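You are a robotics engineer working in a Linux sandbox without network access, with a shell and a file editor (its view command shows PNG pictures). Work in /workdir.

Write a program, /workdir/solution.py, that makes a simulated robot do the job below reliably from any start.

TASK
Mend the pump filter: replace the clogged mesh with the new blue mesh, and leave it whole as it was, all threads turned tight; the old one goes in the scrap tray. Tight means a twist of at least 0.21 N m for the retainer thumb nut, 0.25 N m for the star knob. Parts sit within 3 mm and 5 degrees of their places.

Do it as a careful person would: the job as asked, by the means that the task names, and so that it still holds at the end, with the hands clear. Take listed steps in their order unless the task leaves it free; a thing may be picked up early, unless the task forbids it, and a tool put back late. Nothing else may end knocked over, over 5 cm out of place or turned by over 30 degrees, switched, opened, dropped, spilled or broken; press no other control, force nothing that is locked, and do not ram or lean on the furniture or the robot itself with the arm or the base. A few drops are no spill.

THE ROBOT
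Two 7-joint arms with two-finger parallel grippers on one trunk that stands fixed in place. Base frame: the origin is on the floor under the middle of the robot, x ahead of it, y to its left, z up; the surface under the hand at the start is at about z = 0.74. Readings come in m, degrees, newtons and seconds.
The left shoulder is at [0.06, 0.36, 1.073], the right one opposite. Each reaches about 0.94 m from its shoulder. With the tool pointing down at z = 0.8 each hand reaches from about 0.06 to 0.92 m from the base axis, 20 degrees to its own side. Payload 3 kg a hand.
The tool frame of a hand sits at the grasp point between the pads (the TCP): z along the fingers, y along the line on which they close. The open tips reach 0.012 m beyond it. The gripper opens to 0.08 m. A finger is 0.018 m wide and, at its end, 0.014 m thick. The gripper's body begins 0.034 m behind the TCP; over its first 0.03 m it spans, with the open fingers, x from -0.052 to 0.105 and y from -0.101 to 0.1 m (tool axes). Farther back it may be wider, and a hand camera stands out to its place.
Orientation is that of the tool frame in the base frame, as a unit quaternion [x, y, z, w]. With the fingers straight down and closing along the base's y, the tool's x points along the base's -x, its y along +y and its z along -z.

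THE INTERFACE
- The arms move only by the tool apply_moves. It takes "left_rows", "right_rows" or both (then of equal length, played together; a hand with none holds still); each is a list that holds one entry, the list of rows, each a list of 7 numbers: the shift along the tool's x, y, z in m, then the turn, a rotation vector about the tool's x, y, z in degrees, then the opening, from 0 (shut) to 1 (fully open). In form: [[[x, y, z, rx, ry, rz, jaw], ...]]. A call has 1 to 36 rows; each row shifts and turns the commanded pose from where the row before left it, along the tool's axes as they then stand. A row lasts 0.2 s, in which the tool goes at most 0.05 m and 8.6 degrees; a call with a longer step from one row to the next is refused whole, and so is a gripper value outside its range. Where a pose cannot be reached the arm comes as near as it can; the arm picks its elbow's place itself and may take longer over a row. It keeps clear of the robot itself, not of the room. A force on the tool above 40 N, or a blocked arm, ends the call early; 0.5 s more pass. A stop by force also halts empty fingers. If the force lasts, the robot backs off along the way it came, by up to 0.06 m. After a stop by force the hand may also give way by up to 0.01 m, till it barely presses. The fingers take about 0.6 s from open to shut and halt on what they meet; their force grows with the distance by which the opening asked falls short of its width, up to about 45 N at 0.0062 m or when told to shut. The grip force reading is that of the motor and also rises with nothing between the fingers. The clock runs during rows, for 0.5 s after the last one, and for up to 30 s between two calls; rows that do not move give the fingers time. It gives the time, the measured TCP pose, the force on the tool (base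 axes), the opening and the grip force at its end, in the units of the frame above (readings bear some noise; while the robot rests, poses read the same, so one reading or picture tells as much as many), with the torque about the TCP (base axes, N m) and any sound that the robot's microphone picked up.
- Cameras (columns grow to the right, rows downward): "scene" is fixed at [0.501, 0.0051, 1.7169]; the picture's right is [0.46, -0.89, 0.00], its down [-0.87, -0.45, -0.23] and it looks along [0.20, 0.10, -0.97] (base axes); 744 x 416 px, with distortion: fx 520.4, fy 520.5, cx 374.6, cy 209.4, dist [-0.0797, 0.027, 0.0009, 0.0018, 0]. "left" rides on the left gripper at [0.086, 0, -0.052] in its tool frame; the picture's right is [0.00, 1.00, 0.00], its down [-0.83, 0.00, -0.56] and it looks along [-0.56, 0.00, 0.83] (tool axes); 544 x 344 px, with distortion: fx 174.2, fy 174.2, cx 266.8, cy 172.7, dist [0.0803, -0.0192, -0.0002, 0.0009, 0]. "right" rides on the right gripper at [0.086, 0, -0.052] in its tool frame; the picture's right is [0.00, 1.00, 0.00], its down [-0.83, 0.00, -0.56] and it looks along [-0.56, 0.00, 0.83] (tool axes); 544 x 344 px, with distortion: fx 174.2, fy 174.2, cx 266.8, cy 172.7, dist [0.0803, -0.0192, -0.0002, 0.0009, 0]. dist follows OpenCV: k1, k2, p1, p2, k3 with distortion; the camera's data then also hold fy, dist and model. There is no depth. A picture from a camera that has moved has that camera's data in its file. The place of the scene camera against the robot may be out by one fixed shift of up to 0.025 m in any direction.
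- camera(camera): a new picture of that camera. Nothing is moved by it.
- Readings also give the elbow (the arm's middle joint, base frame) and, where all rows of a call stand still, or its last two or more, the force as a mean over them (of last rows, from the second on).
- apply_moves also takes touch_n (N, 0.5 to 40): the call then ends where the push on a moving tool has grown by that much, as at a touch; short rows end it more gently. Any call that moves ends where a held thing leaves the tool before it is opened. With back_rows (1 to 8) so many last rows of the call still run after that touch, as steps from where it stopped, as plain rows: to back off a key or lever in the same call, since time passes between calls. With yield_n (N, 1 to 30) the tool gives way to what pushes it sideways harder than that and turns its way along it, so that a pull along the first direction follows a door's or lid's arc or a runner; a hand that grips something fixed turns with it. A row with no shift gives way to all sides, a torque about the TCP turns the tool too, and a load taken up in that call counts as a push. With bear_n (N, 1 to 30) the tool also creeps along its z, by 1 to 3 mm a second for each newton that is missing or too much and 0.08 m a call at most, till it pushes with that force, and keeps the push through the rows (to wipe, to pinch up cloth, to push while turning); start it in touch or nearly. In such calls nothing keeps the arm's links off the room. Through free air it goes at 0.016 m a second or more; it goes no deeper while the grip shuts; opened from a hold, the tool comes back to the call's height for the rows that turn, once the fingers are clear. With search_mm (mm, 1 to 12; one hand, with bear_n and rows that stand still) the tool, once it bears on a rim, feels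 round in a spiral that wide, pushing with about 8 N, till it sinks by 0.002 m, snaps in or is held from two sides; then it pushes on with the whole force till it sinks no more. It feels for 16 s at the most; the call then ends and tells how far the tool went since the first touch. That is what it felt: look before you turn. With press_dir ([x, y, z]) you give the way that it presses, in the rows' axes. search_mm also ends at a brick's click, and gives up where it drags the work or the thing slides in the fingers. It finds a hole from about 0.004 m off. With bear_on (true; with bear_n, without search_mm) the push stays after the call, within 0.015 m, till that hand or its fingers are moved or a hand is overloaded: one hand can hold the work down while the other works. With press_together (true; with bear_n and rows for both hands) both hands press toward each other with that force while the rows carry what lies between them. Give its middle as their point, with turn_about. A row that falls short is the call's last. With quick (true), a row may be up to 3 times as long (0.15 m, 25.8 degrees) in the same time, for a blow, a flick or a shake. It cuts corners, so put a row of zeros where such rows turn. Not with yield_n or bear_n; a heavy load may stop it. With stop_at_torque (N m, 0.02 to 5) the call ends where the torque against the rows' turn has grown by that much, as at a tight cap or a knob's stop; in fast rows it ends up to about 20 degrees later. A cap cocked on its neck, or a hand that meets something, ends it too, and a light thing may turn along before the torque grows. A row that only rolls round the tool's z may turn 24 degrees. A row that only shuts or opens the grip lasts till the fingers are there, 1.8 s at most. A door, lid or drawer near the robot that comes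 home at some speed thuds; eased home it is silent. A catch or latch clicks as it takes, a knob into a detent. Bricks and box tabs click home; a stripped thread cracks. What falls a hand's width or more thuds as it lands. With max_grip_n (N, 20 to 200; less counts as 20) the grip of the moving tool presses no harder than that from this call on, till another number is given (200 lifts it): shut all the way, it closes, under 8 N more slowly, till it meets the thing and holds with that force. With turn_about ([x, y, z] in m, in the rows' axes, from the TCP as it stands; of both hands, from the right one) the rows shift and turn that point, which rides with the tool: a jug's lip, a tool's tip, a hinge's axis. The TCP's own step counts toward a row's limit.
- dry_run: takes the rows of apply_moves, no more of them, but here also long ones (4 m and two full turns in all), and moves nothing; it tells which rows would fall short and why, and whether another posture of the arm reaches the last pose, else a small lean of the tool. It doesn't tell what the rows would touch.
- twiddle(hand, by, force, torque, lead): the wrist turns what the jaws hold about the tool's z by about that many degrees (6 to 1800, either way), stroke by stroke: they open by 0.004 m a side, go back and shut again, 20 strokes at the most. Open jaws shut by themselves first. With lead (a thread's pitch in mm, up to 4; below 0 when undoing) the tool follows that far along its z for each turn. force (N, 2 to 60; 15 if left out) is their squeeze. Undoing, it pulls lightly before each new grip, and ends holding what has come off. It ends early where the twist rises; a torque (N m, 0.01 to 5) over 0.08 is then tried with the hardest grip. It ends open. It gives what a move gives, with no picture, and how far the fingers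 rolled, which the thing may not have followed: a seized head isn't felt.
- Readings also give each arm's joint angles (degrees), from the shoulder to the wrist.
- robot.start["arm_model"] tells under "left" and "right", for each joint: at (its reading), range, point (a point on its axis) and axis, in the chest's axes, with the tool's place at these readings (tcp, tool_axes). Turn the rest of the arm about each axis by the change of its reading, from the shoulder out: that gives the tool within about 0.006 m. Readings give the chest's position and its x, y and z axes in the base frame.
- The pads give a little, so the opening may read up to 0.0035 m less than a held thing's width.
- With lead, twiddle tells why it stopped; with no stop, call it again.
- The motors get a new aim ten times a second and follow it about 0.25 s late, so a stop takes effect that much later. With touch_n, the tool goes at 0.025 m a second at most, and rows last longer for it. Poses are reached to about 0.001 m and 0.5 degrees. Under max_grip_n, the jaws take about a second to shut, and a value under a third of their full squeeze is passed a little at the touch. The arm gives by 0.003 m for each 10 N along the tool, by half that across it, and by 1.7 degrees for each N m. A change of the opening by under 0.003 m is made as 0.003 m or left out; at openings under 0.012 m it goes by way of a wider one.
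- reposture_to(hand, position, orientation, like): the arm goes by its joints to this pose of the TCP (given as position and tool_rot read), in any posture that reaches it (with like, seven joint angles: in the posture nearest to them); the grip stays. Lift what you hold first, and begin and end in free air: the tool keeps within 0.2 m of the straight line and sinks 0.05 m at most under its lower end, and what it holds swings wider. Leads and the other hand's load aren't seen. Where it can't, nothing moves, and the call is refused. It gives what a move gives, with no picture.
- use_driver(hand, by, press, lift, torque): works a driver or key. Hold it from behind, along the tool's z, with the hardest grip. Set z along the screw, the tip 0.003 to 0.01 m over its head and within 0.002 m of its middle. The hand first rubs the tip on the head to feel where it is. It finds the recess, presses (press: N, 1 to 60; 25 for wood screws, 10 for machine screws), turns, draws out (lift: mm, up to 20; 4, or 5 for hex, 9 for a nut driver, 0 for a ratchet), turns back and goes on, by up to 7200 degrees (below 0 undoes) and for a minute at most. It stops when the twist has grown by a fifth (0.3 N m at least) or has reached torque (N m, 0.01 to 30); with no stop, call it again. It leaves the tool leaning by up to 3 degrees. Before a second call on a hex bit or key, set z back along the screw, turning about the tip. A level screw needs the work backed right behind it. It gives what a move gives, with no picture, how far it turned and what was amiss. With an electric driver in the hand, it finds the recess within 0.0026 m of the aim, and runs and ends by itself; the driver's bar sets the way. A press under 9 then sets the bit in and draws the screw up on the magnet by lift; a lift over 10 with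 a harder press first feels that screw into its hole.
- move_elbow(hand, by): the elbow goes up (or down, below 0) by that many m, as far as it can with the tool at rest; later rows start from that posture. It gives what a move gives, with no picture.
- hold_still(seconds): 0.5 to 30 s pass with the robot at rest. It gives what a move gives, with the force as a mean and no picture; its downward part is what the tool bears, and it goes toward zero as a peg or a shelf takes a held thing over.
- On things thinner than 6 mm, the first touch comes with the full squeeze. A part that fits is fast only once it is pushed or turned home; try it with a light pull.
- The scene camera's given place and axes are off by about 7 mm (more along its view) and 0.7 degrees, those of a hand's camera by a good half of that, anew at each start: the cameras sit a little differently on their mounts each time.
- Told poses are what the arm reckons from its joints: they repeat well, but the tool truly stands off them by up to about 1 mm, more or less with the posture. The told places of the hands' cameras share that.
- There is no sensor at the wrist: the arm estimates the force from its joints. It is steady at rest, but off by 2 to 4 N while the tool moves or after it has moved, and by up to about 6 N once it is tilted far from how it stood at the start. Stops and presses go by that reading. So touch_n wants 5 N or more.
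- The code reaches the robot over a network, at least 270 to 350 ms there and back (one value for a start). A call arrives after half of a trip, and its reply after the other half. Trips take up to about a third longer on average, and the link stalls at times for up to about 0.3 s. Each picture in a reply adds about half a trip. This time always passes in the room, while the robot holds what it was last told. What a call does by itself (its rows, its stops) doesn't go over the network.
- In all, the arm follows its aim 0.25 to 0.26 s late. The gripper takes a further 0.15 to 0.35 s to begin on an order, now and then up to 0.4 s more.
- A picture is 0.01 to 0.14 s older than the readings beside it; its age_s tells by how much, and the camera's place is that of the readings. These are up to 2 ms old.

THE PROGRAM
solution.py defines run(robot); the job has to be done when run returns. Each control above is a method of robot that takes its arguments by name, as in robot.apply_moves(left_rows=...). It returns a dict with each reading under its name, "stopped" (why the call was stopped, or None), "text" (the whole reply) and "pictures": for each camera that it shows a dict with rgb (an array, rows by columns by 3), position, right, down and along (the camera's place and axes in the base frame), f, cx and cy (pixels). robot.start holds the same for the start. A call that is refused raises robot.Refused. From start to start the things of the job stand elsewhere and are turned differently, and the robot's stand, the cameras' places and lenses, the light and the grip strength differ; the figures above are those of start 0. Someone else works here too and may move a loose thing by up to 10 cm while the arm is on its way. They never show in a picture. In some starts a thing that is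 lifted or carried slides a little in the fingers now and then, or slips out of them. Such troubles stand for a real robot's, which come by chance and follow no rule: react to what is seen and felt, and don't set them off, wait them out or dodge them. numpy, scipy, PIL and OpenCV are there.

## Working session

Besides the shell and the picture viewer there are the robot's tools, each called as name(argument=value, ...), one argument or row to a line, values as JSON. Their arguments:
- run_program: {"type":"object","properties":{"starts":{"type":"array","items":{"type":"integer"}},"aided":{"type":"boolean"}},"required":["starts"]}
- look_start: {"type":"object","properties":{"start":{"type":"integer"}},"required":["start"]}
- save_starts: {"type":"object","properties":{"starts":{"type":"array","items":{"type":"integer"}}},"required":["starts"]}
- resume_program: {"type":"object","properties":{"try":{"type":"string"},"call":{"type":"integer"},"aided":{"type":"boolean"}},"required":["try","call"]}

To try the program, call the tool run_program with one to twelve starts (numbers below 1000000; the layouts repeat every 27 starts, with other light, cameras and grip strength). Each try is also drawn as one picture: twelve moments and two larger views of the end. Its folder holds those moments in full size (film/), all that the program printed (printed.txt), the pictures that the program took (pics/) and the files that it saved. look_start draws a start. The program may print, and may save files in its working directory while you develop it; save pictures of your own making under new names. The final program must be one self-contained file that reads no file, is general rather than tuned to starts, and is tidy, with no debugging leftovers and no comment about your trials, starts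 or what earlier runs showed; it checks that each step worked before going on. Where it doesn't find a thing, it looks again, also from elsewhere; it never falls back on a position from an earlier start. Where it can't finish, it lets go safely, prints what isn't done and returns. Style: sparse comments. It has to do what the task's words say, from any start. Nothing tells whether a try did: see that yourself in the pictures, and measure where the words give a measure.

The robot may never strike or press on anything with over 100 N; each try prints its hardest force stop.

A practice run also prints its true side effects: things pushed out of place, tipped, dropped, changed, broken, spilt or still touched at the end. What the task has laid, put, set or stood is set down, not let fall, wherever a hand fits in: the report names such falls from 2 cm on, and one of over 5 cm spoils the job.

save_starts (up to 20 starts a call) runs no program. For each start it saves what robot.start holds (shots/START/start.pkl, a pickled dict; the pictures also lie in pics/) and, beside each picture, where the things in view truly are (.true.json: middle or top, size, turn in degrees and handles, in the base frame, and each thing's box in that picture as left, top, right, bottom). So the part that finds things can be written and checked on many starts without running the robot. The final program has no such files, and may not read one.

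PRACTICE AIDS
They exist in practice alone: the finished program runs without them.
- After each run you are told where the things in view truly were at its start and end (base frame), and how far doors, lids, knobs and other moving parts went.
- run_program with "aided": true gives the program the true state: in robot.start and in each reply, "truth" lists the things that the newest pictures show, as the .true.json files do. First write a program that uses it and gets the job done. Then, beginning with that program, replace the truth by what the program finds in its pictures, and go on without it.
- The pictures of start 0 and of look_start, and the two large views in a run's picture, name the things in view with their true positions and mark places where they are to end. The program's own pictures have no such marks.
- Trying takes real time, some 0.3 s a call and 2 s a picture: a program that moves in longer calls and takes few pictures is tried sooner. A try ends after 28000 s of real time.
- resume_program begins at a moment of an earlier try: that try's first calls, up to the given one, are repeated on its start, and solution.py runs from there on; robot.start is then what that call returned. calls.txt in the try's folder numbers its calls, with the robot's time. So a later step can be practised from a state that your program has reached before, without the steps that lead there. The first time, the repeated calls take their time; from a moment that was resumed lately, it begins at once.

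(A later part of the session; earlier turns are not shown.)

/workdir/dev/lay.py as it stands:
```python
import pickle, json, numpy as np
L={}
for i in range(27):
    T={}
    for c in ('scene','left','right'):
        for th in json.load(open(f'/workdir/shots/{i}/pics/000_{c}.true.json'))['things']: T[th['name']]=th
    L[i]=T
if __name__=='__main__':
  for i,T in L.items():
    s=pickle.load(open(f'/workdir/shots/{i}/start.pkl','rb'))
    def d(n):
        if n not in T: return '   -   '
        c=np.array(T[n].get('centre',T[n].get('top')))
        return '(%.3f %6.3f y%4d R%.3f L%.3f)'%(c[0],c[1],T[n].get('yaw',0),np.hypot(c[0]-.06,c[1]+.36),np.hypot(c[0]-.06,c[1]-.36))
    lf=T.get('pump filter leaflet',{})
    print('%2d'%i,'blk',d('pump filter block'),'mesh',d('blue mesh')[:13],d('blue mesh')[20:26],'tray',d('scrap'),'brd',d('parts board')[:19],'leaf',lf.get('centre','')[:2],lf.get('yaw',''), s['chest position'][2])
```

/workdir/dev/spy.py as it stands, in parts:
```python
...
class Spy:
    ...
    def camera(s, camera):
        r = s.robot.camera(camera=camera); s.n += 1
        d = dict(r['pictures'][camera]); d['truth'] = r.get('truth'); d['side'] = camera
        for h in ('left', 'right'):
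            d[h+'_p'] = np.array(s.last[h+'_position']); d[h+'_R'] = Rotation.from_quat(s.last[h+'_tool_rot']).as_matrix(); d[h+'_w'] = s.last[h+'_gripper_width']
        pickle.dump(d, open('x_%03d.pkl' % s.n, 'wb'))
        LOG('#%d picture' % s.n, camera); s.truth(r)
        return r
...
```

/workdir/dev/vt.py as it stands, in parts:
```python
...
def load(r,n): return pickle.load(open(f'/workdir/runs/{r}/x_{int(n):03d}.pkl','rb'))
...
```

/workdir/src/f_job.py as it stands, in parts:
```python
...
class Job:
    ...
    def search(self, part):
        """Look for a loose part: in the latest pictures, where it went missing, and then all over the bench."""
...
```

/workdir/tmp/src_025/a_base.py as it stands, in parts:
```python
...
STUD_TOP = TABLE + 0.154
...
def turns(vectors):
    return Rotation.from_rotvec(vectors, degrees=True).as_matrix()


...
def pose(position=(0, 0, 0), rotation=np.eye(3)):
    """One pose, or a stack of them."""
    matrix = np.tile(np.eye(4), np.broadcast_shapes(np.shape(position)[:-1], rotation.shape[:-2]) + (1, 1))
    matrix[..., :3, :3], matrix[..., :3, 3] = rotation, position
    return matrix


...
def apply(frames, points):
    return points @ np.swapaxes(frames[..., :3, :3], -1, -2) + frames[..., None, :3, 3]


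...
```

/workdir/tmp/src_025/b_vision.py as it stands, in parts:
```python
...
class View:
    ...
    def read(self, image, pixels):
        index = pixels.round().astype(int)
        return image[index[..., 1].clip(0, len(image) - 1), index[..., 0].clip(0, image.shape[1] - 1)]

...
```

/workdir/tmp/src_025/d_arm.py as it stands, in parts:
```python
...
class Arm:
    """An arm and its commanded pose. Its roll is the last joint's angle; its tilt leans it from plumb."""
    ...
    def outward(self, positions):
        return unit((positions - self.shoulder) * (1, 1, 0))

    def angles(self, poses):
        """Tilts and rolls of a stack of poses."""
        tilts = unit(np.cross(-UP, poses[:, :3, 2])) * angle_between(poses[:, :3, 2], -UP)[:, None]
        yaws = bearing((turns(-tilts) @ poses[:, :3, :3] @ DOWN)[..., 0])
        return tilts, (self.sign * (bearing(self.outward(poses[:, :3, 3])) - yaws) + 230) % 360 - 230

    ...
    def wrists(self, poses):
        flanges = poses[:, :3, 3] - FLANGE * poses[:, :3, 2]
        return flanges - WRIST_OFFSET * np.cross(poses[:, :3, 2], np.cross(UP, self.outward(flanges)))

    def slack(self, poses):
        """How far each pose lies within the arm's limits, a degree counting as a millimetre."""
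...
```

run_program(
  starts=[1024,1025,1026,1027,1028,1029,1030,1031,1032,1033,1034,1035],
)

```text
start 1024: the program ran to its end; ended at 986 s after 370 calls; force stops 0; side effects: none; picture: runs/029_start1024/film.png
truly, at the start (base frame, m): pump filter block middle [0.7, -0.195, 0.817], turned -77.0 degrees; blue mesh middle [0.737, -0.395, 0.777], turned 57.0 degrees; filter bowl middle [0.7, -0.195, 0.83], turned -77.0 degrees; star knob middle [0.7, -0.195, 0.889], turned -77.0 degrees; scrap top [0.691, 0.121, 0.744], turned -103.0 degrees; scrap tray middle [0.691, 0.121, 0.752], turned -103.0 degrees; parts board middle [0.694, -0.472, 0.75], turned -91.0 degrees
truly, at the end (base frame, m): pump filter block middle [0.698, -0.196, 0.817], turned -76.0 degrees; blue mesh middle [0.698, -0.195, 0.816], turned 30.0 degrees; filter bowl middle [0.698, -0.195, 0.83], turned -94.0 degrees; star knob middle [0.698, -0.196, 0.889], turned -129.0 degrees; clogged mesh middle [0.694, 0.124, 0.773], turned -53.0 degrees; scrap top [0.691, 0.121, 0.744], turned -103.0 degrees; white work shorts middle [0.694, 0.421, 0.773], its own corners (two of the hem, then the upper outer ends) [[0.648, 0.431, 0.741], [0.657, 0.302, 0.741], [0.762, 0.302, 0.746], [0.787, 0.451, 0.742]], the middle of its top edge [0.714, 0.345, 0.741], 18% lying open; parts board middle [0.694, -0.472, 0.75], turned -91.0 degrees
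truly, parts that move: battery pack A latch turns from 0 (shut) to 60 (open) degrees: 0 at the start, 0 to 0 on the way, 0 at the end
blue mesh: the blue mesh slipped out of the fingers
retainer: the fingers missed the retainer
bowl: the bowl slipped out of the fingers
The filter is mended.

start 1025: the program ran to its end; ended at 888 s after 319 calls; force stops 0; side effects: none; picture: runs/029_start1025/film.png
truly, at the start (base frame, m): pump filter block middle [0.708, -0.144, 0.817], turned -43.0 degrees; blue mesh middle [0.697, -0.296, 0.754], turned -4.0 degrees; filter bowl middle [0.708, -0.144, 0.83], turned -43.0 degrees; star knob middle [0.708, -0.144, 0.889], turned -43.0 degrees; scrap top [0.694, 0.112, 0.744], turned -81.0 degrees; scrap tray middle [0.694, 0.112, 0.752], turned -81.0 degrees; white work shorts middle [0.694, 0.421, 0.773], its own corners (two of the hem, then the upper outer ends) [[0.648, 0.431, 0.741], [0.657, 0.302, 0.741], [0.761, 0.303, 0.746], [0.787, 0.451, 0.742]], the middle of its top edge [0.714, 0.345, 0.741], 18% lying open; parts board middle [0.713, -0.457, 0.75], turned -94.0 degrees; folded work shorts middle [0.695, 0.213, 0.642], turned -91.0 degrees
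truly, at the end (base frame, m): pump filter block middle [0.705, -0.149, 0.817], turned -48.0 degrees; blue mesh middle [0.706, -0.149, 0.816], turned 59.0 degrees; filter bowl middle [0.705, -0.148, 0.83], turned -55.0 degrees; star knob middle [0.705, -0.149, 0.889], turned 89.0 degrees; clogged mesh middle [0.692, 0.117, 0.773], turned -25.0 degrees; scrap top [0.694, 0.112, 0.744], turned -81.0 degrees; white work shorts middle [0.694, 0.421, 0.773], its own corners (two of the hem, then the upper outer ends) [[0.648, 0.431, 0.741], [0.657, 0.302, 0.741], [0.761, 0.303, 0.746], [0.787, 0.451, 0.742]], the middle of its top edge [0.714, 0.345, 0.741], 18% lying open; parts board middle [0.713, -0.457, 0.75], turned -94.0 degrees
truly, parts that move: battery pack A latch turns from 0 (shut) to 60 (open) degrees: 0 at the start, 0 to 0 on the way, 0 at the end
The filter is mended.

start 1026: the program ran to its end; ended at 797 s after 297 calls; force stops 0; side effects: none; picture: runs/029_start1026/film.png
truly, at the start (base frame, m): pump filter block middle [0.72, -0.054, 0.817], turned -112.0 degrees; blue mesh middle [0.751, -0.234, 0.777], turned 110.0 degrees; filter bowl middle [0.72, -0.054, 0.83], turned -112.0 degrees; star knob middle [0.72, -0.054, 0.889], turned -112.0 degrees; scrap top [0.616, 0.223, 0.744], turned -82.0 degrees; scrap tray middle [0.616, 0.223, 0.752], turned -82.0 degrees; parts board middle [0.698, -0.339, 0.75], turned -92.0 degrees; white work shorts middle [0.694, 0.521, 0.773], its own corners (two of the hem, then the upper outer ends) [[0.648, 0.531, 0.741], [0.657, 0.402, 0.741], [0.761, 0.403, 0.746], [0.787, 0.551, 0.742]], the middle of its top edge [0.714, 0.445, 0.741], 18% lying open
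truly, at the end (base frame, m): pump filter block middle [0.718, -0.053, 0.817], turned -112.0 degrees; blue mesh middle [0.718, -0.054, 0.816], turned 124.0 degrees; filter bowl middle [0.718, -0.054, 0.83], turned -111.0 degrees; star knob middle [0.718, -0.053, 0.889], turned -124.0 degrees; clogged mesh middle [0.62, 0.229, 0.773], turned -90.0 degrees; scrap top [0.616, 0.223, 0.744], turned -82.0 degrees; white work shorts middle [0.694, 0.521, 0.773], its own corners (two of the hem, then the upper outer ends) [[0.648, 0.531, 0.741], [0.657, 0.402, 0.741], [0.761, 0.403, 0.746], [0.787, 0.551, 0.742]], the middle of its top edge [0.714, 0.445, 0.741], 18% lying open; scrap tray middle [0.616, 0.223, 0.752], turned -82.0 degrees; parts board middle [0.698, -0.339, 0.75], turned -92.0 degrees
truly, parts that move: battery pack A latch turns from 0 (shut) to 60 (open) degrees: 0 at the start, 0 to 0 on the way, 0 at the end
The filter is mended.

start 1027: the program ran to its end; ended at 842 s after 305 calls; force stops 0; side effects: none; picture: runs/029_start1027/film.png
truly, at the start (base frame, m): pump filter block middle [0.786, -0.057, 0.817], turned -62.0 degrees; blue mesh middle [0.72, -0.317, 0.777], turned -115.0 degrees; filter bowl middle [0.786, -0.057, 0.83], turned -62.0 degrees; star knob middle [0.786, -0.057, 0.889], turned -62.0 degrees; scrap top [0.754, 0.171, 0.744], turned -86.0 degrees; scrap tray middle [0.754, 0.171, 0.752], turned -86.0 degrees; white work shorts middle [0.694, 0.471, 0.773], its own corners (two of the hem, then the upper outer ends) [[0.648, 0.481, 0.741], [0.657, 0.352, 0.741], [0.762, 0.352, 0.746], [0.787, 0.501, 0.742]], the middle of its top edge [0.714, 0.395, 0.741], 18% lying open
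truly, at the end (base frame, m): pump filter block middle [0.787, -0.05, 0.817], turned -65.0 degrees; blue mesh middle [0.787, -0.05, 0.816], turned 21.0 degrees; filter bowl middle [0.787, -0.05, 0.83], turned -66.0 degrees; star knob middle [0.787, -0.05, 0.889], turned 146.0 degrees; clogged mesh middle [0.759, 0.172, 0.773], turned -47.0 degrees; scrap top [0.754, 0.171, 0.744], turned -86.0 degrees; white work shorts middle [0.694, 0.471, 0.773], its own corners (two of the hem, then the upper outer ends) [[0.648, 0.481, 0.741], [0.657, 0.352, 0.741], [0.762, 0.352, 0.746], [0.787, 0.501, 0.742]], the middle of its top edge [0.714, 0.395, 0.741], 18% lying open; parts board middle [0.699, -0.406, 0.75], turned -90.0 degrees
truly, parts that move: battery pack B latch turns from 0 (shut) to 60 (open) degrees: 0 at the start, 0 to 0 on the way, 0 at the end
The filter is mended.

start 1028: the program ran to its end; ended at 845 s after 302 calls; force stops 0; side effects: none; picture: runs/029_start1028/film.png
truly, at the start (base frame, m): pump filter block middle [0.816, -0.168, 0.817], turned -110.0 degrees; blue mesh middle [0.841, -0.331, 0.777], turned 70.0 degrees; filter bowl middle [0.816, -0.168, 0.83], turned -110.0 degrees; star knob middle [0.816, -0.168, 0.889], turned -110.0 degrees; scrap top [0.831, 0.159, 0.744], turned -109.0 degrees; scrap tray middle [0.831, 0.159, 0.752], turned -109.0 degrees; white work shorts middle [0.744, 0.421, 0.773], its own corners (two of the hem, then the upper outer ends) [[0.698, 0.431, 0.741], [0.707, 0.302, 0.741], [0.811, 0.303, 0.746], [0.837, 0.451, 0.742]], the middle of its top edge [0.764, 0.345, 0.741], 18% lying open
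truly, at the end (base frame, m): pump filter block middle [0.814, -0.165, 0.817], turned -108.0 degrees; blue mesh middle [0.814, -0.166, 0.816], turned 85.0 degrees; filter bowl middle [0.814, -0.165, 0.83], turned -110.0 degrees; star knob middle [0.814, -0.165, 0.889], turned -3.0 degrees; clogged mesh middle [0.803, 0.136, 0.773], turned -90.0 degrees; scrap top [0.831, 0.159, 0.744], turned -109.0 degrees; white work shorts middle [0.744, 0.421, 0.773], its own corners (two of the hem, then the upper outer ends) [[0.698, 0.431, 0.741], [0.707, 0.302, 0.741], [0.811, 0.303, 0.746], [0.837, 0.451, 0.742]], the middle of its top edge [0.764, 0.345, 0.741], 18% lying open
truly, parts that move: battery pack A latch turns from 0 (shut) to 60 (open) degrees: 0 at the start, 0 to 0 on the way, 0 at the end
The filter is mended.

start 1029: the program ran to its end; ended at 826 s after 305 calls; force stops 0; side effects: none; picture: runs/029_start1029/film.png
truly, at the start (base frame, m): pump filter block middle [0.705, -0.208, 0.817], turned -112.0 degrees; blue mesh middle [0.711, -0.357, 0.777], turned -134.0 degrees; filter bowl middle [0.705, -0.208, 0.83], turned -112.0 degrees; star knob middle [0.705, -0.208, 0.889], turned -112.0 degrees; scrap top [0.819, 0.092, 0.744], turned -66.0 degrees; parts board middle [0.789, -0.47, 0.75], turned -90.0 degrees
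truly, at the end (base frame, m): pump filter block middle [0.701, -0.206, 0.817], turned -110.0 degrees; blue mesh middle [0.701, -0.206, 0.816], turned -120.0 degrees; filter bowl middle [0.701, -0.207, 0.83], turned -108.0 degrees; star knob middle [0.701, -0.206, 0.889], turned -133.0 degrees; clogged mesh middle [0.821, 0.096, 0.773], turned -94.0 degrees; scrap top [0.819, 0.092, 0.744], turned -66.0 degrees; white work shorts middle [0.744, 0.421, 0.773], its own corners (two of the hem, then the upper outer ends) [[0.698, 0.431, 0.741], [0.707, 0.302, 0.741], [0.811, 0.303, 0.746], [0.837, 0.451, 0.742]], the middle of its top edge [0.764, 0.345, 0.741], 18% lying open
The filter is mended.

start 1030: the program ran to its end; ended at 824 s after 302 calls; force stops 0; side effects: none; picture: runs/029_start1030/film.png
truly, at the start (base frame, m): pump filter block middle [0.737, -0.12, 0.817], turned -63.0 degrees; blue mesh middle [0.803, -0.338, 0.777], turned -70.0 degrees; filter bowl middle [0.737, -0.12, 0.83], turned -63.0 degrees; star knob middle [0.737, -0.12, 0.889], turned -63.0 degrees; scrap top [0.76, 0.114, 0.744], turned -107.0 degrees; scrap tray middle [0.76, 0.114, 0.752], turned -107.0 degrees; white work shorts middle [0.744, 0.421, 0.773], its own corners (two of the hem, then the upper outer ends) [[0.698, 0.431, 0.741], [0.707, 0.302, 0.741], [0.812, 0.302, 0.746], [0.837, 0.451, 0.742]], the middle of its top edge [0.764, 0.345, 0.741], 18% lying open
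truly, at the end (base frame, m): pump filter block middle [0.736, -0.118, 0.817], turned -64.0 degrees; blue mesh middle [0.736, -0.119, 0.816], turned -56.0 degrees; filter bowl middle [0.737, -0.118, 0.83], turned -48.0 degrees; star knob middle [0.736, -0.118, 0.889], turned 37.0 degrees; clogged mesh middle [0.763, 0.123, 0.773], turned -47.0 degrees; scrap top [0.76, 0.114, 0.744], turned -107.0 degrees; white work shorts middle [0.744, 0.421, 0.773], its own corners (two of the hem, then the upper outer ends) [[0.698, 0.431, 0.741], [0.707, 0.302, 0.741], [0.812, 0.302, 0.746], [0.837, 0.451, 0.742]], the middle of its top edge [0.764, 0.345, 0.741], 18% lying open
truly, parts that move: battery pack A latch turns from 0 (shut) to 60 (open) degrees: 0 at the start, 0 to 0 on the way, 0 at the end
The filter is mended.

start 1031: the program ran to its end; ended at 810 s after 293 calls; force stops 0; side effects: none; picture: runs/029_start1031/film.png
truly, at the start (base frame, m): pump filter block middle [0.72, -0.191, 0.817], turned -45.0 degrees; blue mesh middle [0.588, -0.48, 0.777], turned 82.0 degrees; filter bowl middle [0.72, -0.191, 0.83], turned -45.0 degrees; star knob middle [0.72, -0.191, 0.889], turned -45.0 degrees; scrap top [0.776, 0.089, 0.744], turned -127.0 degrees; parts board middle [0.712, -0.509, 0.75], turned -100.0 degrees; scrap tray middle [0.776, 0.089, 0.752], turned -127.0 degrees; white work shorts middle [0.694, 0.371, 0.773], its own corners (two of the hem, then the upper outer ends) [[0.648, 0.381, 0.741], [0.657, 0.252, 0.741], [0.761, 0.253, 0.746], [0.787, 0.401, 0.742]], the middle of its top edge [0.714, 0.295, 0.741], 18% lying open
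truly, at the end (base frame, m): pump filter block middle [0.717, -0.192, 0.817], turned -48.0 degrees; blue mesh middle [0.718, -0.192, 0.816], turned -148.0 degrees; filter bowl middle [0.717, -0.192, 0.83], turned -47.0 degrees; star knob middle [0.717, -0.192, 0.889], turned -165.0 degrees; clogged mesh middle [0.777, 0.096, 0.773], turned -27.0 degrees; scrap top [0.776, 0.089, 0.744], turned -127.0 degrees; white work shorts middle [0.694, 0.371, 0.773], its own corners (two of the hem, then the upper outer ends) [[0.648, 0.381, 0.741], [0.657, 0.252, 0.741], [0.761, 0.253, 0.746], [0.787, 0.401, 0.742]], the middle of its top edge [0.714, 0.295, 0.741], 18% lying open
truly, parts that move: battery pack A latch turns from 0 (shut) to 60 (open) degrees: 0 at the start, 0 to 0 on the way, 0 at the end
The filter is mended.

start 1032: the program ran to its end; ended at 646 s after 250 calls; force stops 0; side effects: none; picture: runs/029_start1032/film.png
truly, at the start (base frame, m): pump filter block middle [0.724, -0.192, 0.817], turned -137.0 degrees; blue mesh middle [0.633, -0.447, 0.777], turned -40.0 degrees; filter bowl middle [0.724, -0.192, 0.83], turned -137.0 degrees; star knob middle [0.724, -0.192, 0.889], turned -137.0 degrees; scrap top [0.77, 0.151, 0.744], turned -81.0 degrees; scrap tray middle [0.77, 0.151, 0.752], turned -81.0 degrees; white work shorts middle [0.744, 0.421, 0.773], its own corners (two of the hem, then the upper outer ends) [[0.698, 0.431, 0.741], [0.707, 0.302, 0.741], [0.812, 0.302, 0.746], [0.837, 0.451, 0.742]], the middle of its top edge [0.764, 0.345, 0.741], 18% lying open; parts board middle [0.766, -0.458, 0.75], turned -93.0 degrees
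truly, at the end (base frame, m): pump filter block middle [0.725, -0.194, 0.817], turned -132.0 degrees; blue mesh middle [0.822, -0.049, 0.769], turned 107.0 degrees; mesh retainer middle [0.752, -0.007, 0.745], turned -139.0 degrees; filter bowl middle [0.762, -0.514, 0.797], turned -162.0 degrees; retainer thumb nut middle [0.713, -0.061, 0.747], turned -20.0 degrees; star knob middle [0.75, -0.369, 0.757], turned -46.0 degrees; clogged mesh middle [0.773, 0.154, 0.773], turned -107.0 degrees; scrap top [0.77, 0.151, 0.744], turned -81.0 degrees; white work shorts middle [0.744, 0.421, 0.773], its own corners (two of the hem, then the upper outer ends) [[0.698, 0.431, 0.741], [0.707, 0.302, 0.741], [0.812, 0.302, 0.746], [0.837, 0.451, 0.742]], the middle of its top edge [0.764, 0.345, 0.741], 18% lying open
blue mesh: the blue mesh slipped out of the fingers
blue mesh: stopped in row 7 (right hand): the arm was blocked (hand on something outside); the commanded pose is now the measured one
blue mesh: stopped in row 7 (right hand): the arm was blocked (hand on something outside); the commanded pose is now the measured one
blue mesh: stopped in row 7 (right hand): the arm was blocked (hand on something outside); the commanded pose is now the measured one
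blue mesh: stopped in row 7 (right hand): the arm was blocked (hand on something outside); the commanded pose is now the measured one
blue mesh: stopped in row 7 (right hand): the arm was blocked (hand on something outside); the commanded pose is now the measured one
Stopped: the blue mesh could not be brought to the stud. Not done: blue mesh to the stud, retainer to the stud, thumb nut to the stud, bowl to the stud, star knob to the stud, clogged mesh to the tray

start 1033: the program ran to its end; ended at 852 s after 311 calls; force stops 0; side effects: none; picture: runs/029_start1033/film.png
truly, at the start (base frame, m): pump filter block middle [0.773, -0.02, 0.817], turned -56.0 degrees; blue mesh middle [0.678, -0.266, 0.777], turned -178.0 degrees; filter bowl middle [0.773, -0.02, 0.83], turned -56.0 degrees; star knob middle [0.773, -0.02, 0.889], turned -56.0 degrees; scrap top [0.695, 0.247, 0.744], turned -70.0 degrees; scrap tray middle [0.695, 0.247, 0.752], turned -70.0 degrees; parts board middle [0.71, -0.357, 0.75], turned -86.0 degrees; white work shorts middle [0.694, 0.521, 0.773], its own corners (two of the hem, then the upper outer ends) [[0.648, 0.531, 0.741], [0.657, 0.402, 0.741], [0.762, 0.402, 0.746], [0.787, 0.551, 0.742]], the middle of its top edge [0.714, 0.445, 0.741], 18% lying open
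truly, at the end (base frame, m): pump filter block middle [0.771, -0.021, 0.817], turned -55.0 degrees; blue mesh middle [0.77, -0.022, 0.816], turned -45.0 degrees; filter bowl middle [0.772, -0.022, 0.83], turned -57.0 degrees; star knob middle [0.771, -0.021, 0.889], turned -109.0 degrees; clogged mesh middle [0.705, 0.248, 0.773], turned -37.0 degrees; scrap top [0.695, 0.247, 0.744], turned -70.0 degrees; white work shorts middle [0.694, 0.521, 0.773], its own corners (two of the hem, then the upper outer ends) [[0.648, 0.531, 0.741], [0.657, 0.402, 0.741], [0.762, 0.402, 0.746], [0.787, 0.551, 0.742]], the middle of its top edge [0.714, 0.445, 0.741], 18% lying open; parts board middle [0.71, -0.357, 0.75], turned -86.0 degrees
truly, parts that move: battery pack A latch turns from 0 (shut) to 60 (open) degrees: 0 at the start, 0 to 0 on the way, 0 at the end
The filter is mended.

start 1034: the program ran to its end; ended at 922 s after 334 calls; force stops 0; side effects: none; picture: runs/029_start1034/film.png
truly, at the start (base frame, m): pump filter block middle [0.769, 0.009, 0.817], turned -41.0 degrees; blue mesh middle [0.796, -0.231, 0.777], turned 174.0 degrees; filter bowl middle [0.769, 0.009, 0.83], turned -41.0 degrees; star knob middle [0.769, 0.009, 0.889], turned -41.0 degrees; scrap top [0.84, 0.232, 0.744], turned -57.0 degrees; parts board middle [0.818, -0.305, 0.75], turned -77.0 degrees
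truly, at the end (base frame, m): pump filter block middle [0.769, 0.013, 0.817], turned -43.0 degrees; blue mesh middle [0.77, 0.013, 0.816], turned 161.0 degrees; filter bowl middle [0.769, 0.013, 0.83], turned -47.0 degrees; star knob middle [0.769, 0.013, 0.889], turned -100.0 degrees; clogged mesh middle [0.84, 0.231, 0.773], turned -24.0 degrees; scrap top [0.84, 0.232, 0.744], turned -57.0 degrees
The filter is mended.

start 1035: the program ran to its end; ended at 996 s after 365 calls; force stops 0; side effects: none; picture: runs/029_start1035/film.png
truly, at the start (base frame, m): pump filter block middle [0.768, -0.093, 0.817], turned -109.0 degrees; blue mesh middle [0.69, -0.299, 0.777], turned -179.0 degrees; filter bowl middle [0.768, -0.093, 0.83], turned -109.0 degrees; star knob middle [0.768, -0.093, 0.889], turned -109.0 degrees; scrap top [0.775, 0.147, 0.744], turned -127.0 degrees; white work shorts middle [0.694, 0.471, 0.773], its own corners (two of the hem, then the upper outer ends) [[0.648, 0.481, 0.741], [0.657, 0.352, 0.741], [0.762, 0.352, 0.746], [0.787, 0.501, 0.742]], the middle of its top edge [0.714, 0.395, 0.741], 18% lying open; scrap tray middle [0.775, 0.147, 0.752], turned -127.0 degrees
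truly, at the end (base frame, m): pump filter block middle [0.765, -0.091, 0.817], turned -109.0 degrees; blue mesh middle [0.766, -0.091, 0.816], turned -51.0 degrees; filter bowl middle [0.766, -0.092, 0.83], turned -122.0 degrees; star knob middle [0.765, -0.091, 0.889], turned -122.0 degrees; clogged mesh middle [0.78, 0.151, 0.773], turned -87.0 degrees; scrap top [0.775, 0.147, 0.744], turned -127.0 degrees; white work shorts middle [0.694, 0.471, 0.773], its own corners (two of the hem, then the upper outer ends) [[0.648, 0.481, 0.741], [0.657, 0.352, 0.741], [0.762, 0.352, 0.746], [0.787, 0.501, 0.742]], the middle of its top edge [0.714, 0.395, 0.741], 18% lying open; parts board middle [0.69, -0.413, 0.75], turned -89.0 degrees
truly, parts that move: battery pack A latch turns from 0 (shut) to 60 (open) degrees: 0 at the start, 0 to 0 on the way, 0 at the end
bowl: the bowl slipped out of the fingers
The filter is mended.
```

```bash
cd /workdir; tail -n 100 runs/029_start1032/calls.txt | awk '{printf "%s:%s:%s ", $1,$2,substr($4,1,3)}'; echo; ls runs/029_start1032/pics | grep png | tr '\n' ' '; ls runs/029_start1032/film; python3 - <<'E'
import json,glob
for i in range(27):
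    seen={}
    for f in glob.glob(f'/workdir/shots/{i}/pics/*.true.json')+glob.glob(f'/workdir/shots/{i}/*.true.json'):
        t=json.load(open(f)); t=t['things'] if isinstance(t,dict) else t
        for x in t: seen[x['name']]=x
    b=seen.get('pump filter block'); l=seen.get('pump filter leaflet')
    print(i, b and b['centre'][:2], l and (l['centre'],l['size'],l['yaw']), l and b and [round(l['centre'][k]-b['centre'][k],3) for k in (0,1)])
E
```

```text
151:387.9:app 152:388.3:cam 153:391.4:app 154:391.7:cam 155:394.6:app 156:394.9:cam 157:401.5:app 158:401.9:cam 159:405.3:app 160:405.7:cam 161:413.1:app 162:415.3:app 163:417.0:app 164:418.4:app 165:420.0:app 166:422.8:app 167:423.1:cam 168:425.4:app 169:425.8:cam 170:431.2:app 171:431.5:cam 172:434.7:app 173:435.0:cam 174:439.8:app 175:440.1:cam 176:446.8:app 177:449.0:app 178:450.9:app 179:457.5:app 180:460.4:app 181:461.7:app 182:464.6:app 183:464.9:cam 184:470.1:app 185:470.5:cam 186:477.2:app 187:477.6:cam 188:489.1:app 189:496.7:app 190:499.9:app 191:501.0:app 192:503.0:app 193:506.9:app 194:509.9:app 195:511.2:app 196:516.0:app 197:521.0:app 198:521.3:cam 199:525.9:app 200:526.3:cam 201:532.2:app 202:535.1:app 203:536.6:app 204:538.0:app 205:541.0:app 206:541.4:cam 207:543.6:app 208:544.0:cam 209:547.2:app 210:547.5:cam 211:552.2:app 212:552.5:cam 213:558.4:app 214:561.3:app 215:562.8:app 216:565.8:app 217:566.1:cam 218:568.4:app 219:568.7:cam 220:571.9:app 221:572.2:cam 222:576.5:app 223:576.8:cam 224:582.7:app 225:585.7:app 226:587.1:app 227:590.0:app 228:590.3:cam 229:592.6:app 230:592.9:cam 231:596.1:app 232:596.4:cam 233:600.6:app 234:601.0:cam 235:606.7:app 236:609.6:app 237:611.1:app 238:614.7:app 239:615.0:cam 240:618.5:app 241:618.8:cam 242:622.1:app 243:622.5:cam 244:626.7:app 245:627.0:cam 246:633.2:app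 247:636.1:app 248:637.5:app 249:644.8:app 250:645.8:app 
000_left.png 000_right.png 000_scene.png 004_right.png 007_right.png 009_right.png 012_right.png 015_right.png 018_right.png 020_right.png 023_right.png 025_right.png 087_right.png 090_right.png 092_right.png 103_right.png 106_right.png 108_right.png 156_right.png 158_right.png 160_right.png 170_right.png 173_right.png 175_right.png 177_right.png 187_right.png 190_right.png 192_right.png 194_right.png 196_right.png 204_right.png 206_right.png 208_right.png 210_right.png 213_right.png 222_right.png 224_right.png 226_right.png 239_right.png 241_right.png 247_right.png 250_right.png 252_right.png 254_right.png 259_right.png 261_right.png 263_right.png 266_right.png 271_right.png 273_right.png 275_right.png 277_right.png 283_right.png 285_right.png 287_right.png 289_right.png 00_0s.png
01_32s.png
02_59s.png
03_97s.png
04_128s.png
05_167s.png
06_210s.png
07_266s.png
08_332s.png
09_435s.png
10_544s.png
11_646s.png
0 [0.72, -0.054] None None
1 [0.786, -0.056] None None
2 [0.816, -0.168] None None
3 [0.705, -0.208] None None
4 [0.737, -0.12] None None
5 [0.72, -0.191] None None
6 [0.724, -0.192] None None
7 [0.773, -0.02] None None
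8 [0.769, 0.009] None None
9 [0.768, -0.093] None None
10 [0.791, -0.027] None None
11 [0.784, -0.129] None None
12 [0.791, -0.092] None None
13 [0.723, -0.001] None None
14 [0.729, -0.063] None None
15 [0.734, -0.173] None None
16 [0.797, -0.074] None None
17 [0.69, -0.078] None None
18 [0.796, -0.135] None None
19 [0.744, -0.058] None None
20 [0.699, 0.014] None None
21 [0.693, 0.037] None None
22 [0.762, -0.124] None None
23 [0.752, -0.089] None None
24 [0.812, -0.15] None None
25 [0.7, -0.195] None None
26 [0.708, -0.144] None None
```

View /workdir/runs/029_start1032/film.png

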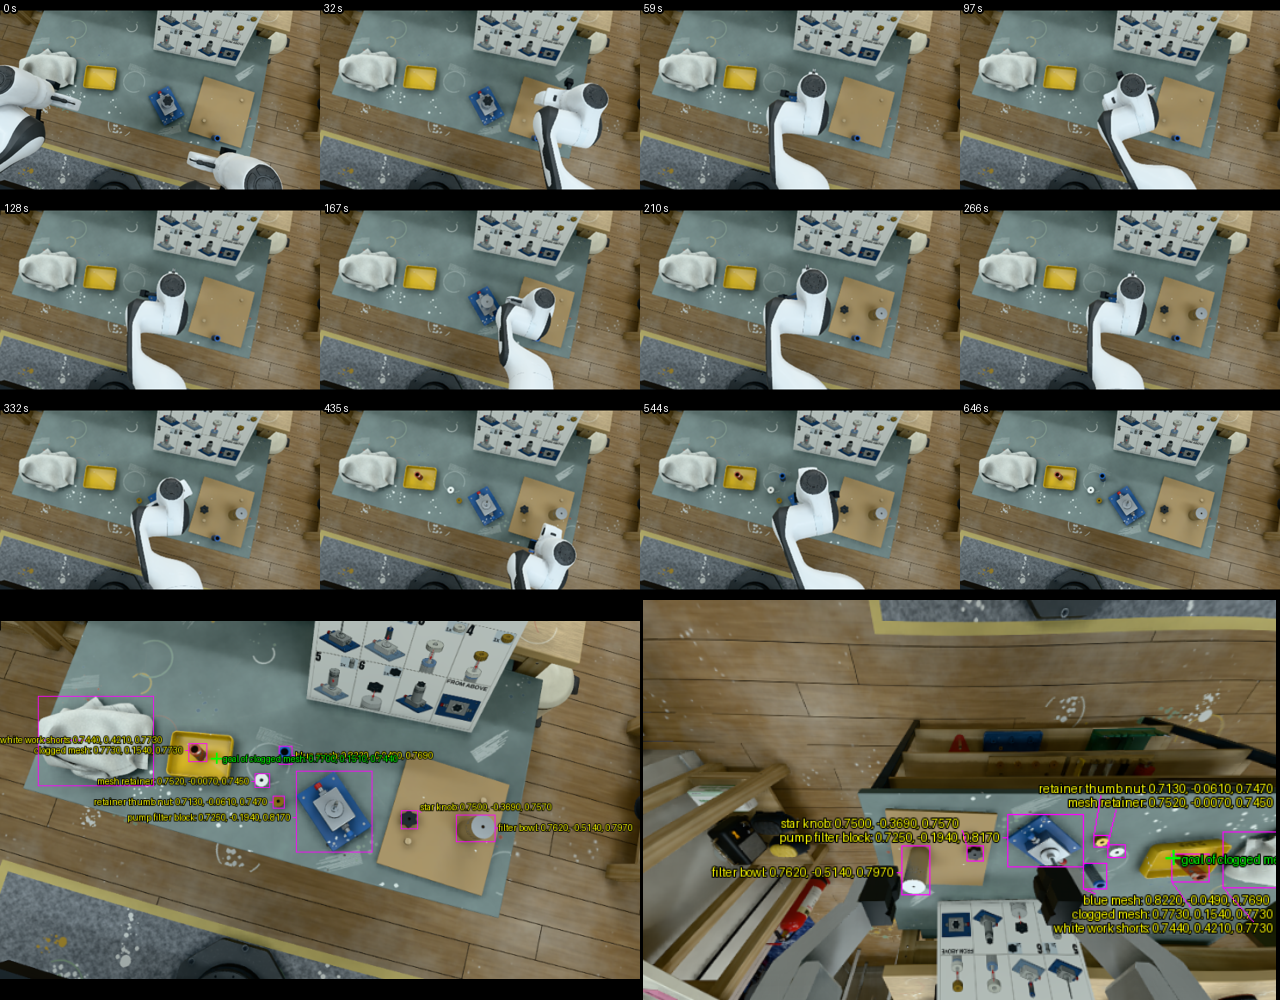

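```bash
cd /workdir; cat > solution.py <<'E'
def run(robot):
    print("\n".join(l for l in robot.start["text"].split("\n") if not l.startswith(("left", "chest"))))
    robot.camera(camera="right")
    robot.camera(camera="scene")
    robot.camera(camera="left")
E
```

```text
(no output)
```

resume_program(
  try="029_start1032",
  call=202,
  aided=true,
)

```text
start 1032: the program ran to its end; ended at 537 s after 3 calls; force stops 0; side effects: none; picture: runs/030_start1032/film.png
truly, at the start (base frame, m): pump filter block middle [0.724, -0.192, 0.817], turned -137.0 degrees; blue mesh middle [0.633, -0.447, 0.777], turned -40.0 degrees; filter bowl middle [0.724, -0.192, 0.83], turned -137.0 degrees; star knob middle [0.724, -0.192, 0.889], turned -137.0 degrees; scrap top [0.77, 0.151, 0.744], turned -81.0 degrees; scrap tray middle [0.77, 0.151, 0.752], turned -81.0 degrees; white work shorts middle [0.744, 0.421, 0.773], its own corners (two of the hem, then the upper outer ends) [[0.698, 0.431, 0.741], [0.707, 0.302, 0.741], [0.812, 0.302, 0.746], [0.837, 0.451, 0.742]], the middle of its top edge [0.764, 0.345, 0.741], 18% lying open; parts board middle [0.766, -0.458, 0.75], turned -93.0 degrees
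truly, at the end (base frame, m): pump filter block middle [0.723, -0.19, 0.817], turned -134.0 degrees; blue mesh middle [0.822, -0.049, 0.769], turned 107.0 degrees; mesh retainer middle [0.752, -0.007, 0.745], turned -139.0 degrees; filter bowl middle [0.762, -0.514, 0.797], turned -162.0 degrees; retainer thumb nut middle [0.713, -0.061, 0.747], turned -20.0 degrees; star knob middle [0.75, -0.369, 0.757], turned -46.0 degrees; clogged mesh middle [0.773, 0.154, 0.773], turned -107.0 degrees; scrap top [0.77, 0.151, 0.744], turned -81.0 degrees; scrap tray middle [0.77, 0.151, 0.752], turned -81.0 degrees; folded work shorts middle [0.75, 0.219, 0.658], turned -89.0 degrees; folded work shorts middle [0.745, 0.213, 0.642], turned -91.0 degrees; pump filter leaflet middle [1.089, -0.261, 0.873], turned -87.0 degrees; wiper bar middle [0.695, 0.0, 0.476], turned -90.0 degrees; idler roller middle [0.695, 0.048, 0.474], turned -90.0 degrees; parts board middle [0.75, -0.173, 0.46], turned -90.0 degrees; keeper rail middle [0.685, -0.173, 0.472], turned -90.0 degrees
clock: 535.1
right_position: [0.8139, -0.0484, 0.8168]
right_tool_rot: [0.914, 0.183, 0.357, -0.07]
right_wrist_force: [0.4, 0.6, -0.3]
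right_wrist_torque: [0.03, -0.05, 0.26]
right_gripper_width: 0.0405
right_finger_force: 0.0
right_joint angles: [4.1, 62.7, 17.9, 74.9, -73.6, 5.4, -124.6]
right_elbow: [0.3741, -0.3119, 1.148]
right joints allow a turn about the tool's z of: [350.0, -80.0]
the right wrist leant on something, up to 56 N
hardest press of base, trunk or arm so far: 55 N
stops so far: 1
stopped in row 7 (right hand): the arm was blocked (hand on something outside); the commanded pose is now the measured one
```

```bash
cd /workdir; cp tmp/final_025.py solution.py; md5sum solution.py; ls runs | tail -1; ls runs/$(ls runs | tail -1)/pics
```

```text
03cc7e382e532961c7f33bca2ac5f8d5  solution.py
030_start1032
245_right.json
245_right.png
246_scene.json
246_scene.png
247_left.json
247_left.png
```

```bash
cd /workdir; md5sum solution.py; python3 - <<'E'
import cv2,numpy as np
a=cv2.imread('runs/030_start1032/pics/246_scene.png'); b=cv2.imread('runs/030_start1032/pics/247_left.png'); c=cv2.imread('runs/030_start1032/pics/245_right.png')
w=1088
a=cv2.resize(a,(w,int(a.shape[0]*w/a.shape[1])))
cv2.imwrite('tmp/m1.png',np.vstack([a,np.hstack([b,c])]))
E
python3 - <<'E'
exec(open('/workdir/dev/vt.py').read())
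np.set_printoptions(precision=3)
S=pickle.load(open('/workdir/shots/6/start.pkl','rb'))
class R: start=S
arm=Arm(R,'right')
H=pose((0.8139,-0.0484,0.8168),Rotation.from_quat([0.914,0.183,0.357,-0.07]).as_matrix())
print(H); print('tilts, roll',arm.angles(H[None]),'slack',arm.slack(H[None]),'outward',arm.outward(H[:3,3]),'wrist',arm.wrists(H[None]))
print('stud top in tool',apply(np.linalg.inv(H),np.array([[.724,-.192,STUD_TOP]])))
m=S['arm_model']['right']; print({k:np.array(v) for k,v in m.items()})
q=np.array([4.1,62.7,17.9,74.9,-73.6,5.4,-124.6]); T=np.eye(4); ch=np.array(S['chest position'])
for i in range(7):
    p=np.array(m['point'][i]); ax=np.array(m['axis'][i])
    print(i+1,'point',apply(T,p[None])[0]+ch,'axis',T[:3,:3]@ax)
    T=T@pose(p)@pose(rotation=turns(ax*(q[i]-m['at'][i])))@pose(-p)
print('tcp',apply(T,np.array([m['tcp']]))[0]+ch)
E
```

```text
03cc7e382e532961c7f33bca2ac5f8d5  solution.py
[[ 0.679  0.384  0.626  0.814]
 [ 0.284 -0.923  0.258 -0.048]
 [ 0.677  0.003 -0.736  0.817]
 [ 0.     0.     0.     1.   ]]
tilts, roll (array([[ 16.26 , -39.418,   0.   ]]), array([-180.19])) slack [0.009] outward [ 0.924  0.382 -0.   ] wrist [[ 0.624 -0.127  0.909]]
stud top in tool [[-0.05   0.098 -0.15 ]]
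{'at': array([  8.2 , -24.18,   5.32, 146.48,   2.64,  57.68,  11.77]), 'range': array([[-164.,  164.],
       [ -99.,   99.],
       [-164.,  164.],
       [   6.,  174.],
       [-164.,  164.],
       [ -33.,  179.],
       [-209.,  119.]]), 'point': array([[ 0.06 , -0.36 ,  0.   ],
       [ 0.06 , -0.36 ,  0.   ],
       [-0.068, -0.379,  0.288],
       [ 0.005, -0.36 ,  0.322],
       [ 0.365, -0.282,  0.186],
       [ 0.365, -0.282,  0.186],
       [ 0.451, -0.264,  0.079]]), 'axis': array([[ 0.   ,  0.   ,  1.   ],
       [-0.143,  0.99 ,  0.   ],
       [-0.406, -0.058,  0.912],
       [-0.226,  0.974, -0.038],
       [ 0.827,  0.171, -0.535],
       [-0.202,  0.979,  0.001],
       [-0.001,  0.001, -1.   ]]), 'slides': array([False, False, False, False, False, False, False]), 'tcp': array([ 0.451, -0.264, -0.021]), 'tool_axes': array([[-1.   ,  0.002,  0.001],
       [ 0.002,  1.   ,  0.001],
       [-0.001,  0.001, -1.   ]])}
1 point [ 0.06  -0.36   1.073] axis [0. 0. 1.]
2 point [ 0.06  -0.36   1.073] axis [-0.071  0.997  0.   ]
3 point [ 0.34  -0.34   1.218] axis [0.886 0.064 0.459]
4 point [ 0.374 -0.312  1.148] axis [-0.209  0.939  0.273]
5 point [ 0.678 -0.183  0.936] axis [ 0.63   0.343 -0.697]
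6 point [ 0.678 -0.183  0.936] axis [-0.776  0.291 -0.559]
7 point [ 0.751 -0.074  0.89 ] axis [ 0.626  0.257 -0.736]
tcp [ 0.814 -0.048  0.817]
```

View /workdir/tmp/m1.png

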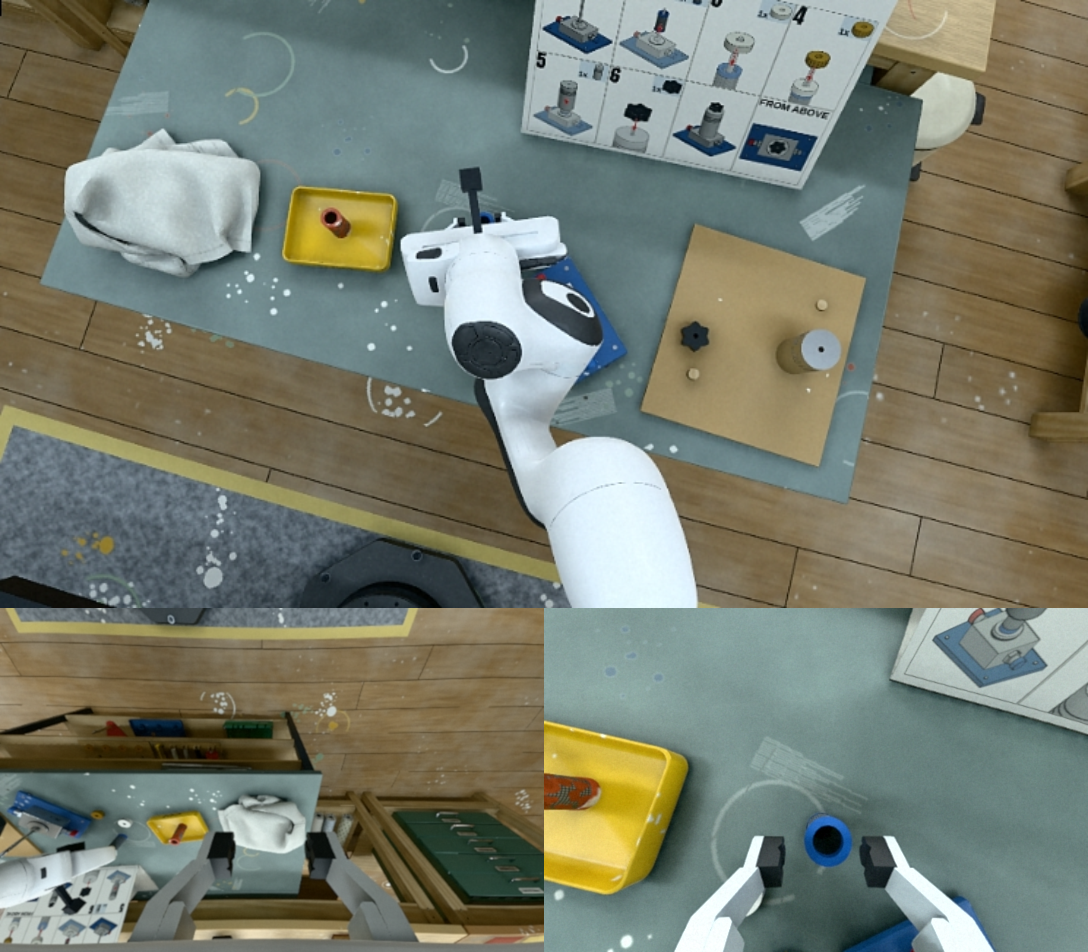

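```bash
cd /workdir; grep -c "leant" runs/0{19,22,24}_*/log.txt | grep -v ":0"; python3 - <<'E'
import re,glob,numpy as np
rows=[]
for f in glob.glob('/workdir/runs/0[12][0-9]_*/log.txt'):
    for l in open(f):
        m=re.search(r' r .*p \[(.*?)\] tilt (\S+) .* q \[(.*?)\]',l)
        if m: rows.append([*map(float,m.group(1).split(',')),float(m.group(2)),*map(float,m.group(3).split(','))])
a=np.array(rows)
for lo,hi in ((0,5),(5,20),(20,35),(35,50),(50,90)):
    for zl,zh in ((0.7,0.83),(0.83,1.2)):
        s=a[(a[:,3]>=lo)&(a[:,3]<hi)&(a[:,2]>zl)&(a[:,2]<=zh)]
        if len(s): print('tilt',lo,hi,'z',zl,len(s),'q5',np.percentile(s[:,4],[0,5,25,50,75,95,100]),'q6',np.percentile(s[:,5],[0,5,50,100]))
E
ls dev; cat dev/t7.py | head -50; grep -n "wrists\|outline" src/*.py
```

```text
tilt 0 5 z 0.7 2449 q5 [-48. -35. -21. -11.   0.  16.  42.] q6 [20. 28. 44. 72.]
tilt 0 5 z 0.83 15703 q5 [-64. -38. -30. -11.   8.  13.  86.] q6 [ 18.  47.  63. 101.]
tilt 5 20 z 0.7 100 q5 [-41.   -31.1  -14.25  -2.     6.    16.    35.  ] q6 [11.  12.  47.5 78. ]
tilt 5 20 z 0.83 514 q5 [-53.   -42.   -26.    -6.5    0.75  31.05  96.  ] q6 [15. 39. 50. 80.]
tilt 20 35 z 0.7 193 q5 [-35. -24. -16.  -5.   6.  35.  47.] q6 [-12.  -5.   8.  37.]
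tilt 20 35 z 0.83 181 q5 [-112.  -47.  -38.  -27.  -16.   10.   61.] q6 [ 3. 14. 36. 64.]
tilt 35 50 z 0.7 629 q5 [-154. -136. -116.  -51.  -33.   18.   56.] q6 [-34.  -32.6   4.   83. ]
tilt 35 50 z 0.83 669 q5 [-130. -108.  -68.  -56.  -42.    0.   56.] q6 [-33. -25.  -2.  85.]
tilt 50 90 z 0.7 60 q5 [-164.   -163.   -154.25  -48.5   -20.     -9.95    4.  ] q6 [-34.  -34.  -27.5  32. ]
tilt 50 90 z 0.83 21 q5 [-130. -119.  -16.   -2.    0.    0.    2.] q6 [-33. -33. -31.   1.]
build.py
ch.py
col.py
ds.py
e1.py
e10.py
e11.py
e12.py
e2.py
e3.py
e4.py
e5.py
e6.py
e7.py
e8.py
e9.py
explib.py
handview.py
k2.py
kin.py
lay.py
lg.py
meas.py
mk.sh
mont.py
show.py
spy.py
t1.py
t10.py
t11.py
t12.py
t13.py
t14.py
t15.py
t16.py
t17.py
t18.py
t19.py
t2.py
t20.py
t21.py
t22.py
t23.py
t24.py
t25.py
t26.py
t27.py
t28.py
t29.py
t3.py
t30.py
t31.py
t4.py
t5.py
t6.py
t7.py
t8.py
t9.py
top.py
v.py
vt.py
# planner on the 27 layouts
from vt import *
import vt
from lay import L
class Rb: pass
vt.VERB=False
for i in map(int,sys.argv[1:]) if sys.argv[1:] else range(27):
    rb=Rb(); rb.start=pickle.load(open(f'/workdir/shots/{i}/start.pkl','rb')); job=Job(rb); sc=job.scene
    vs=[shot(i),shot(i,'left')]
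    for n in ('block','board','tray'): sc.fixtures[n]=find_fixture(vs,n)
    b=L[i]['pump filter block']; sc.fixtures['block']=flat(*b['centre'][:2],0,b['yaw'])
    sc.leaflet=Solid(flat(*sc.block[:2,3]+(.29,0)),(.15,.2),0,TABLE+.25)
    m=L[i]['blue mesh']; sc.loose[NEW_MESH]=flat(*m['centre']) if m['tilt']<45 else pose(m['centre'],turn(0,0,80)@turn(0,90,0))
    s='%2d'%i; t0=time.time()
    for part,goal in STEPS:
        for k in range(5):
            f=sc.on_stud(part.seat) if part in sc.stack else sc.loose[part]
            p=plan_move(sc,part,f,goal,job.arms[:1]) or plan_move(sc,part,f,goal,job.arms)
            if p is None: s+=' NONE(%s)'%part.name; break
            arm,g,st,en,place=p; sc.stack.pop(part,None); sc.loose.pop(part,None); fr=en@np.linalg.inv(g.hand)
            if place=='stud': sc.stack[part]=part.seat
            else: sc.loose[part]=fr
            s+=' %s%s%d'%(part.name.split()[-1][:2],'L' if arm.side=='left' else '',g.lean)
            if place=='bench': s+='(%.2f%s)'%(distance(fr,sc.block),'' if sc.floor(fr[None,:3,3])[0,2]>TABLE else 'T')
            if place==goal: break
    print(s,'%.1fs'%(time.time()-t0))
src/b_vision.py:72:        """Mask the outline of a convex solid."""
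src/b_vision.py:191:    """The outline of the blue plate, the rim of the bright body and the mark: a circle on the stud."""
src/d_arm.py:65:    def wrists(self, poses):
src/d_arm.py:73:        line = self.wrists(poses) - self.shoulder
src/d_arm.py:84:    def outline(self, poses, opening):
src/d_arm.py:88:        wrists = self.wrists(poses)
src/d_arm.py:89:        forearm = unit(UP * 0.8 - self.outward(wrists))
src/d_arm.py:91:                            np.stack([wrists + k * forearm for k in (0, 0.08)], 1)])
src/e_scene.py:175:        points, radii = arm.outline(hands[reached], grasp.width(part) + PLAY)
src/f_job.py:46:        points, radii = arm.outline(path, arm.opening)
src/f_job.py:86:        room = clearance(solids, *arm.outline(hands, arm.opening))
src/f_job.py:91:        cost += 2 * np.maximum(-clearance([self.scene.leaflet], *arm.outline(hands, arm.opening)), 0)
```

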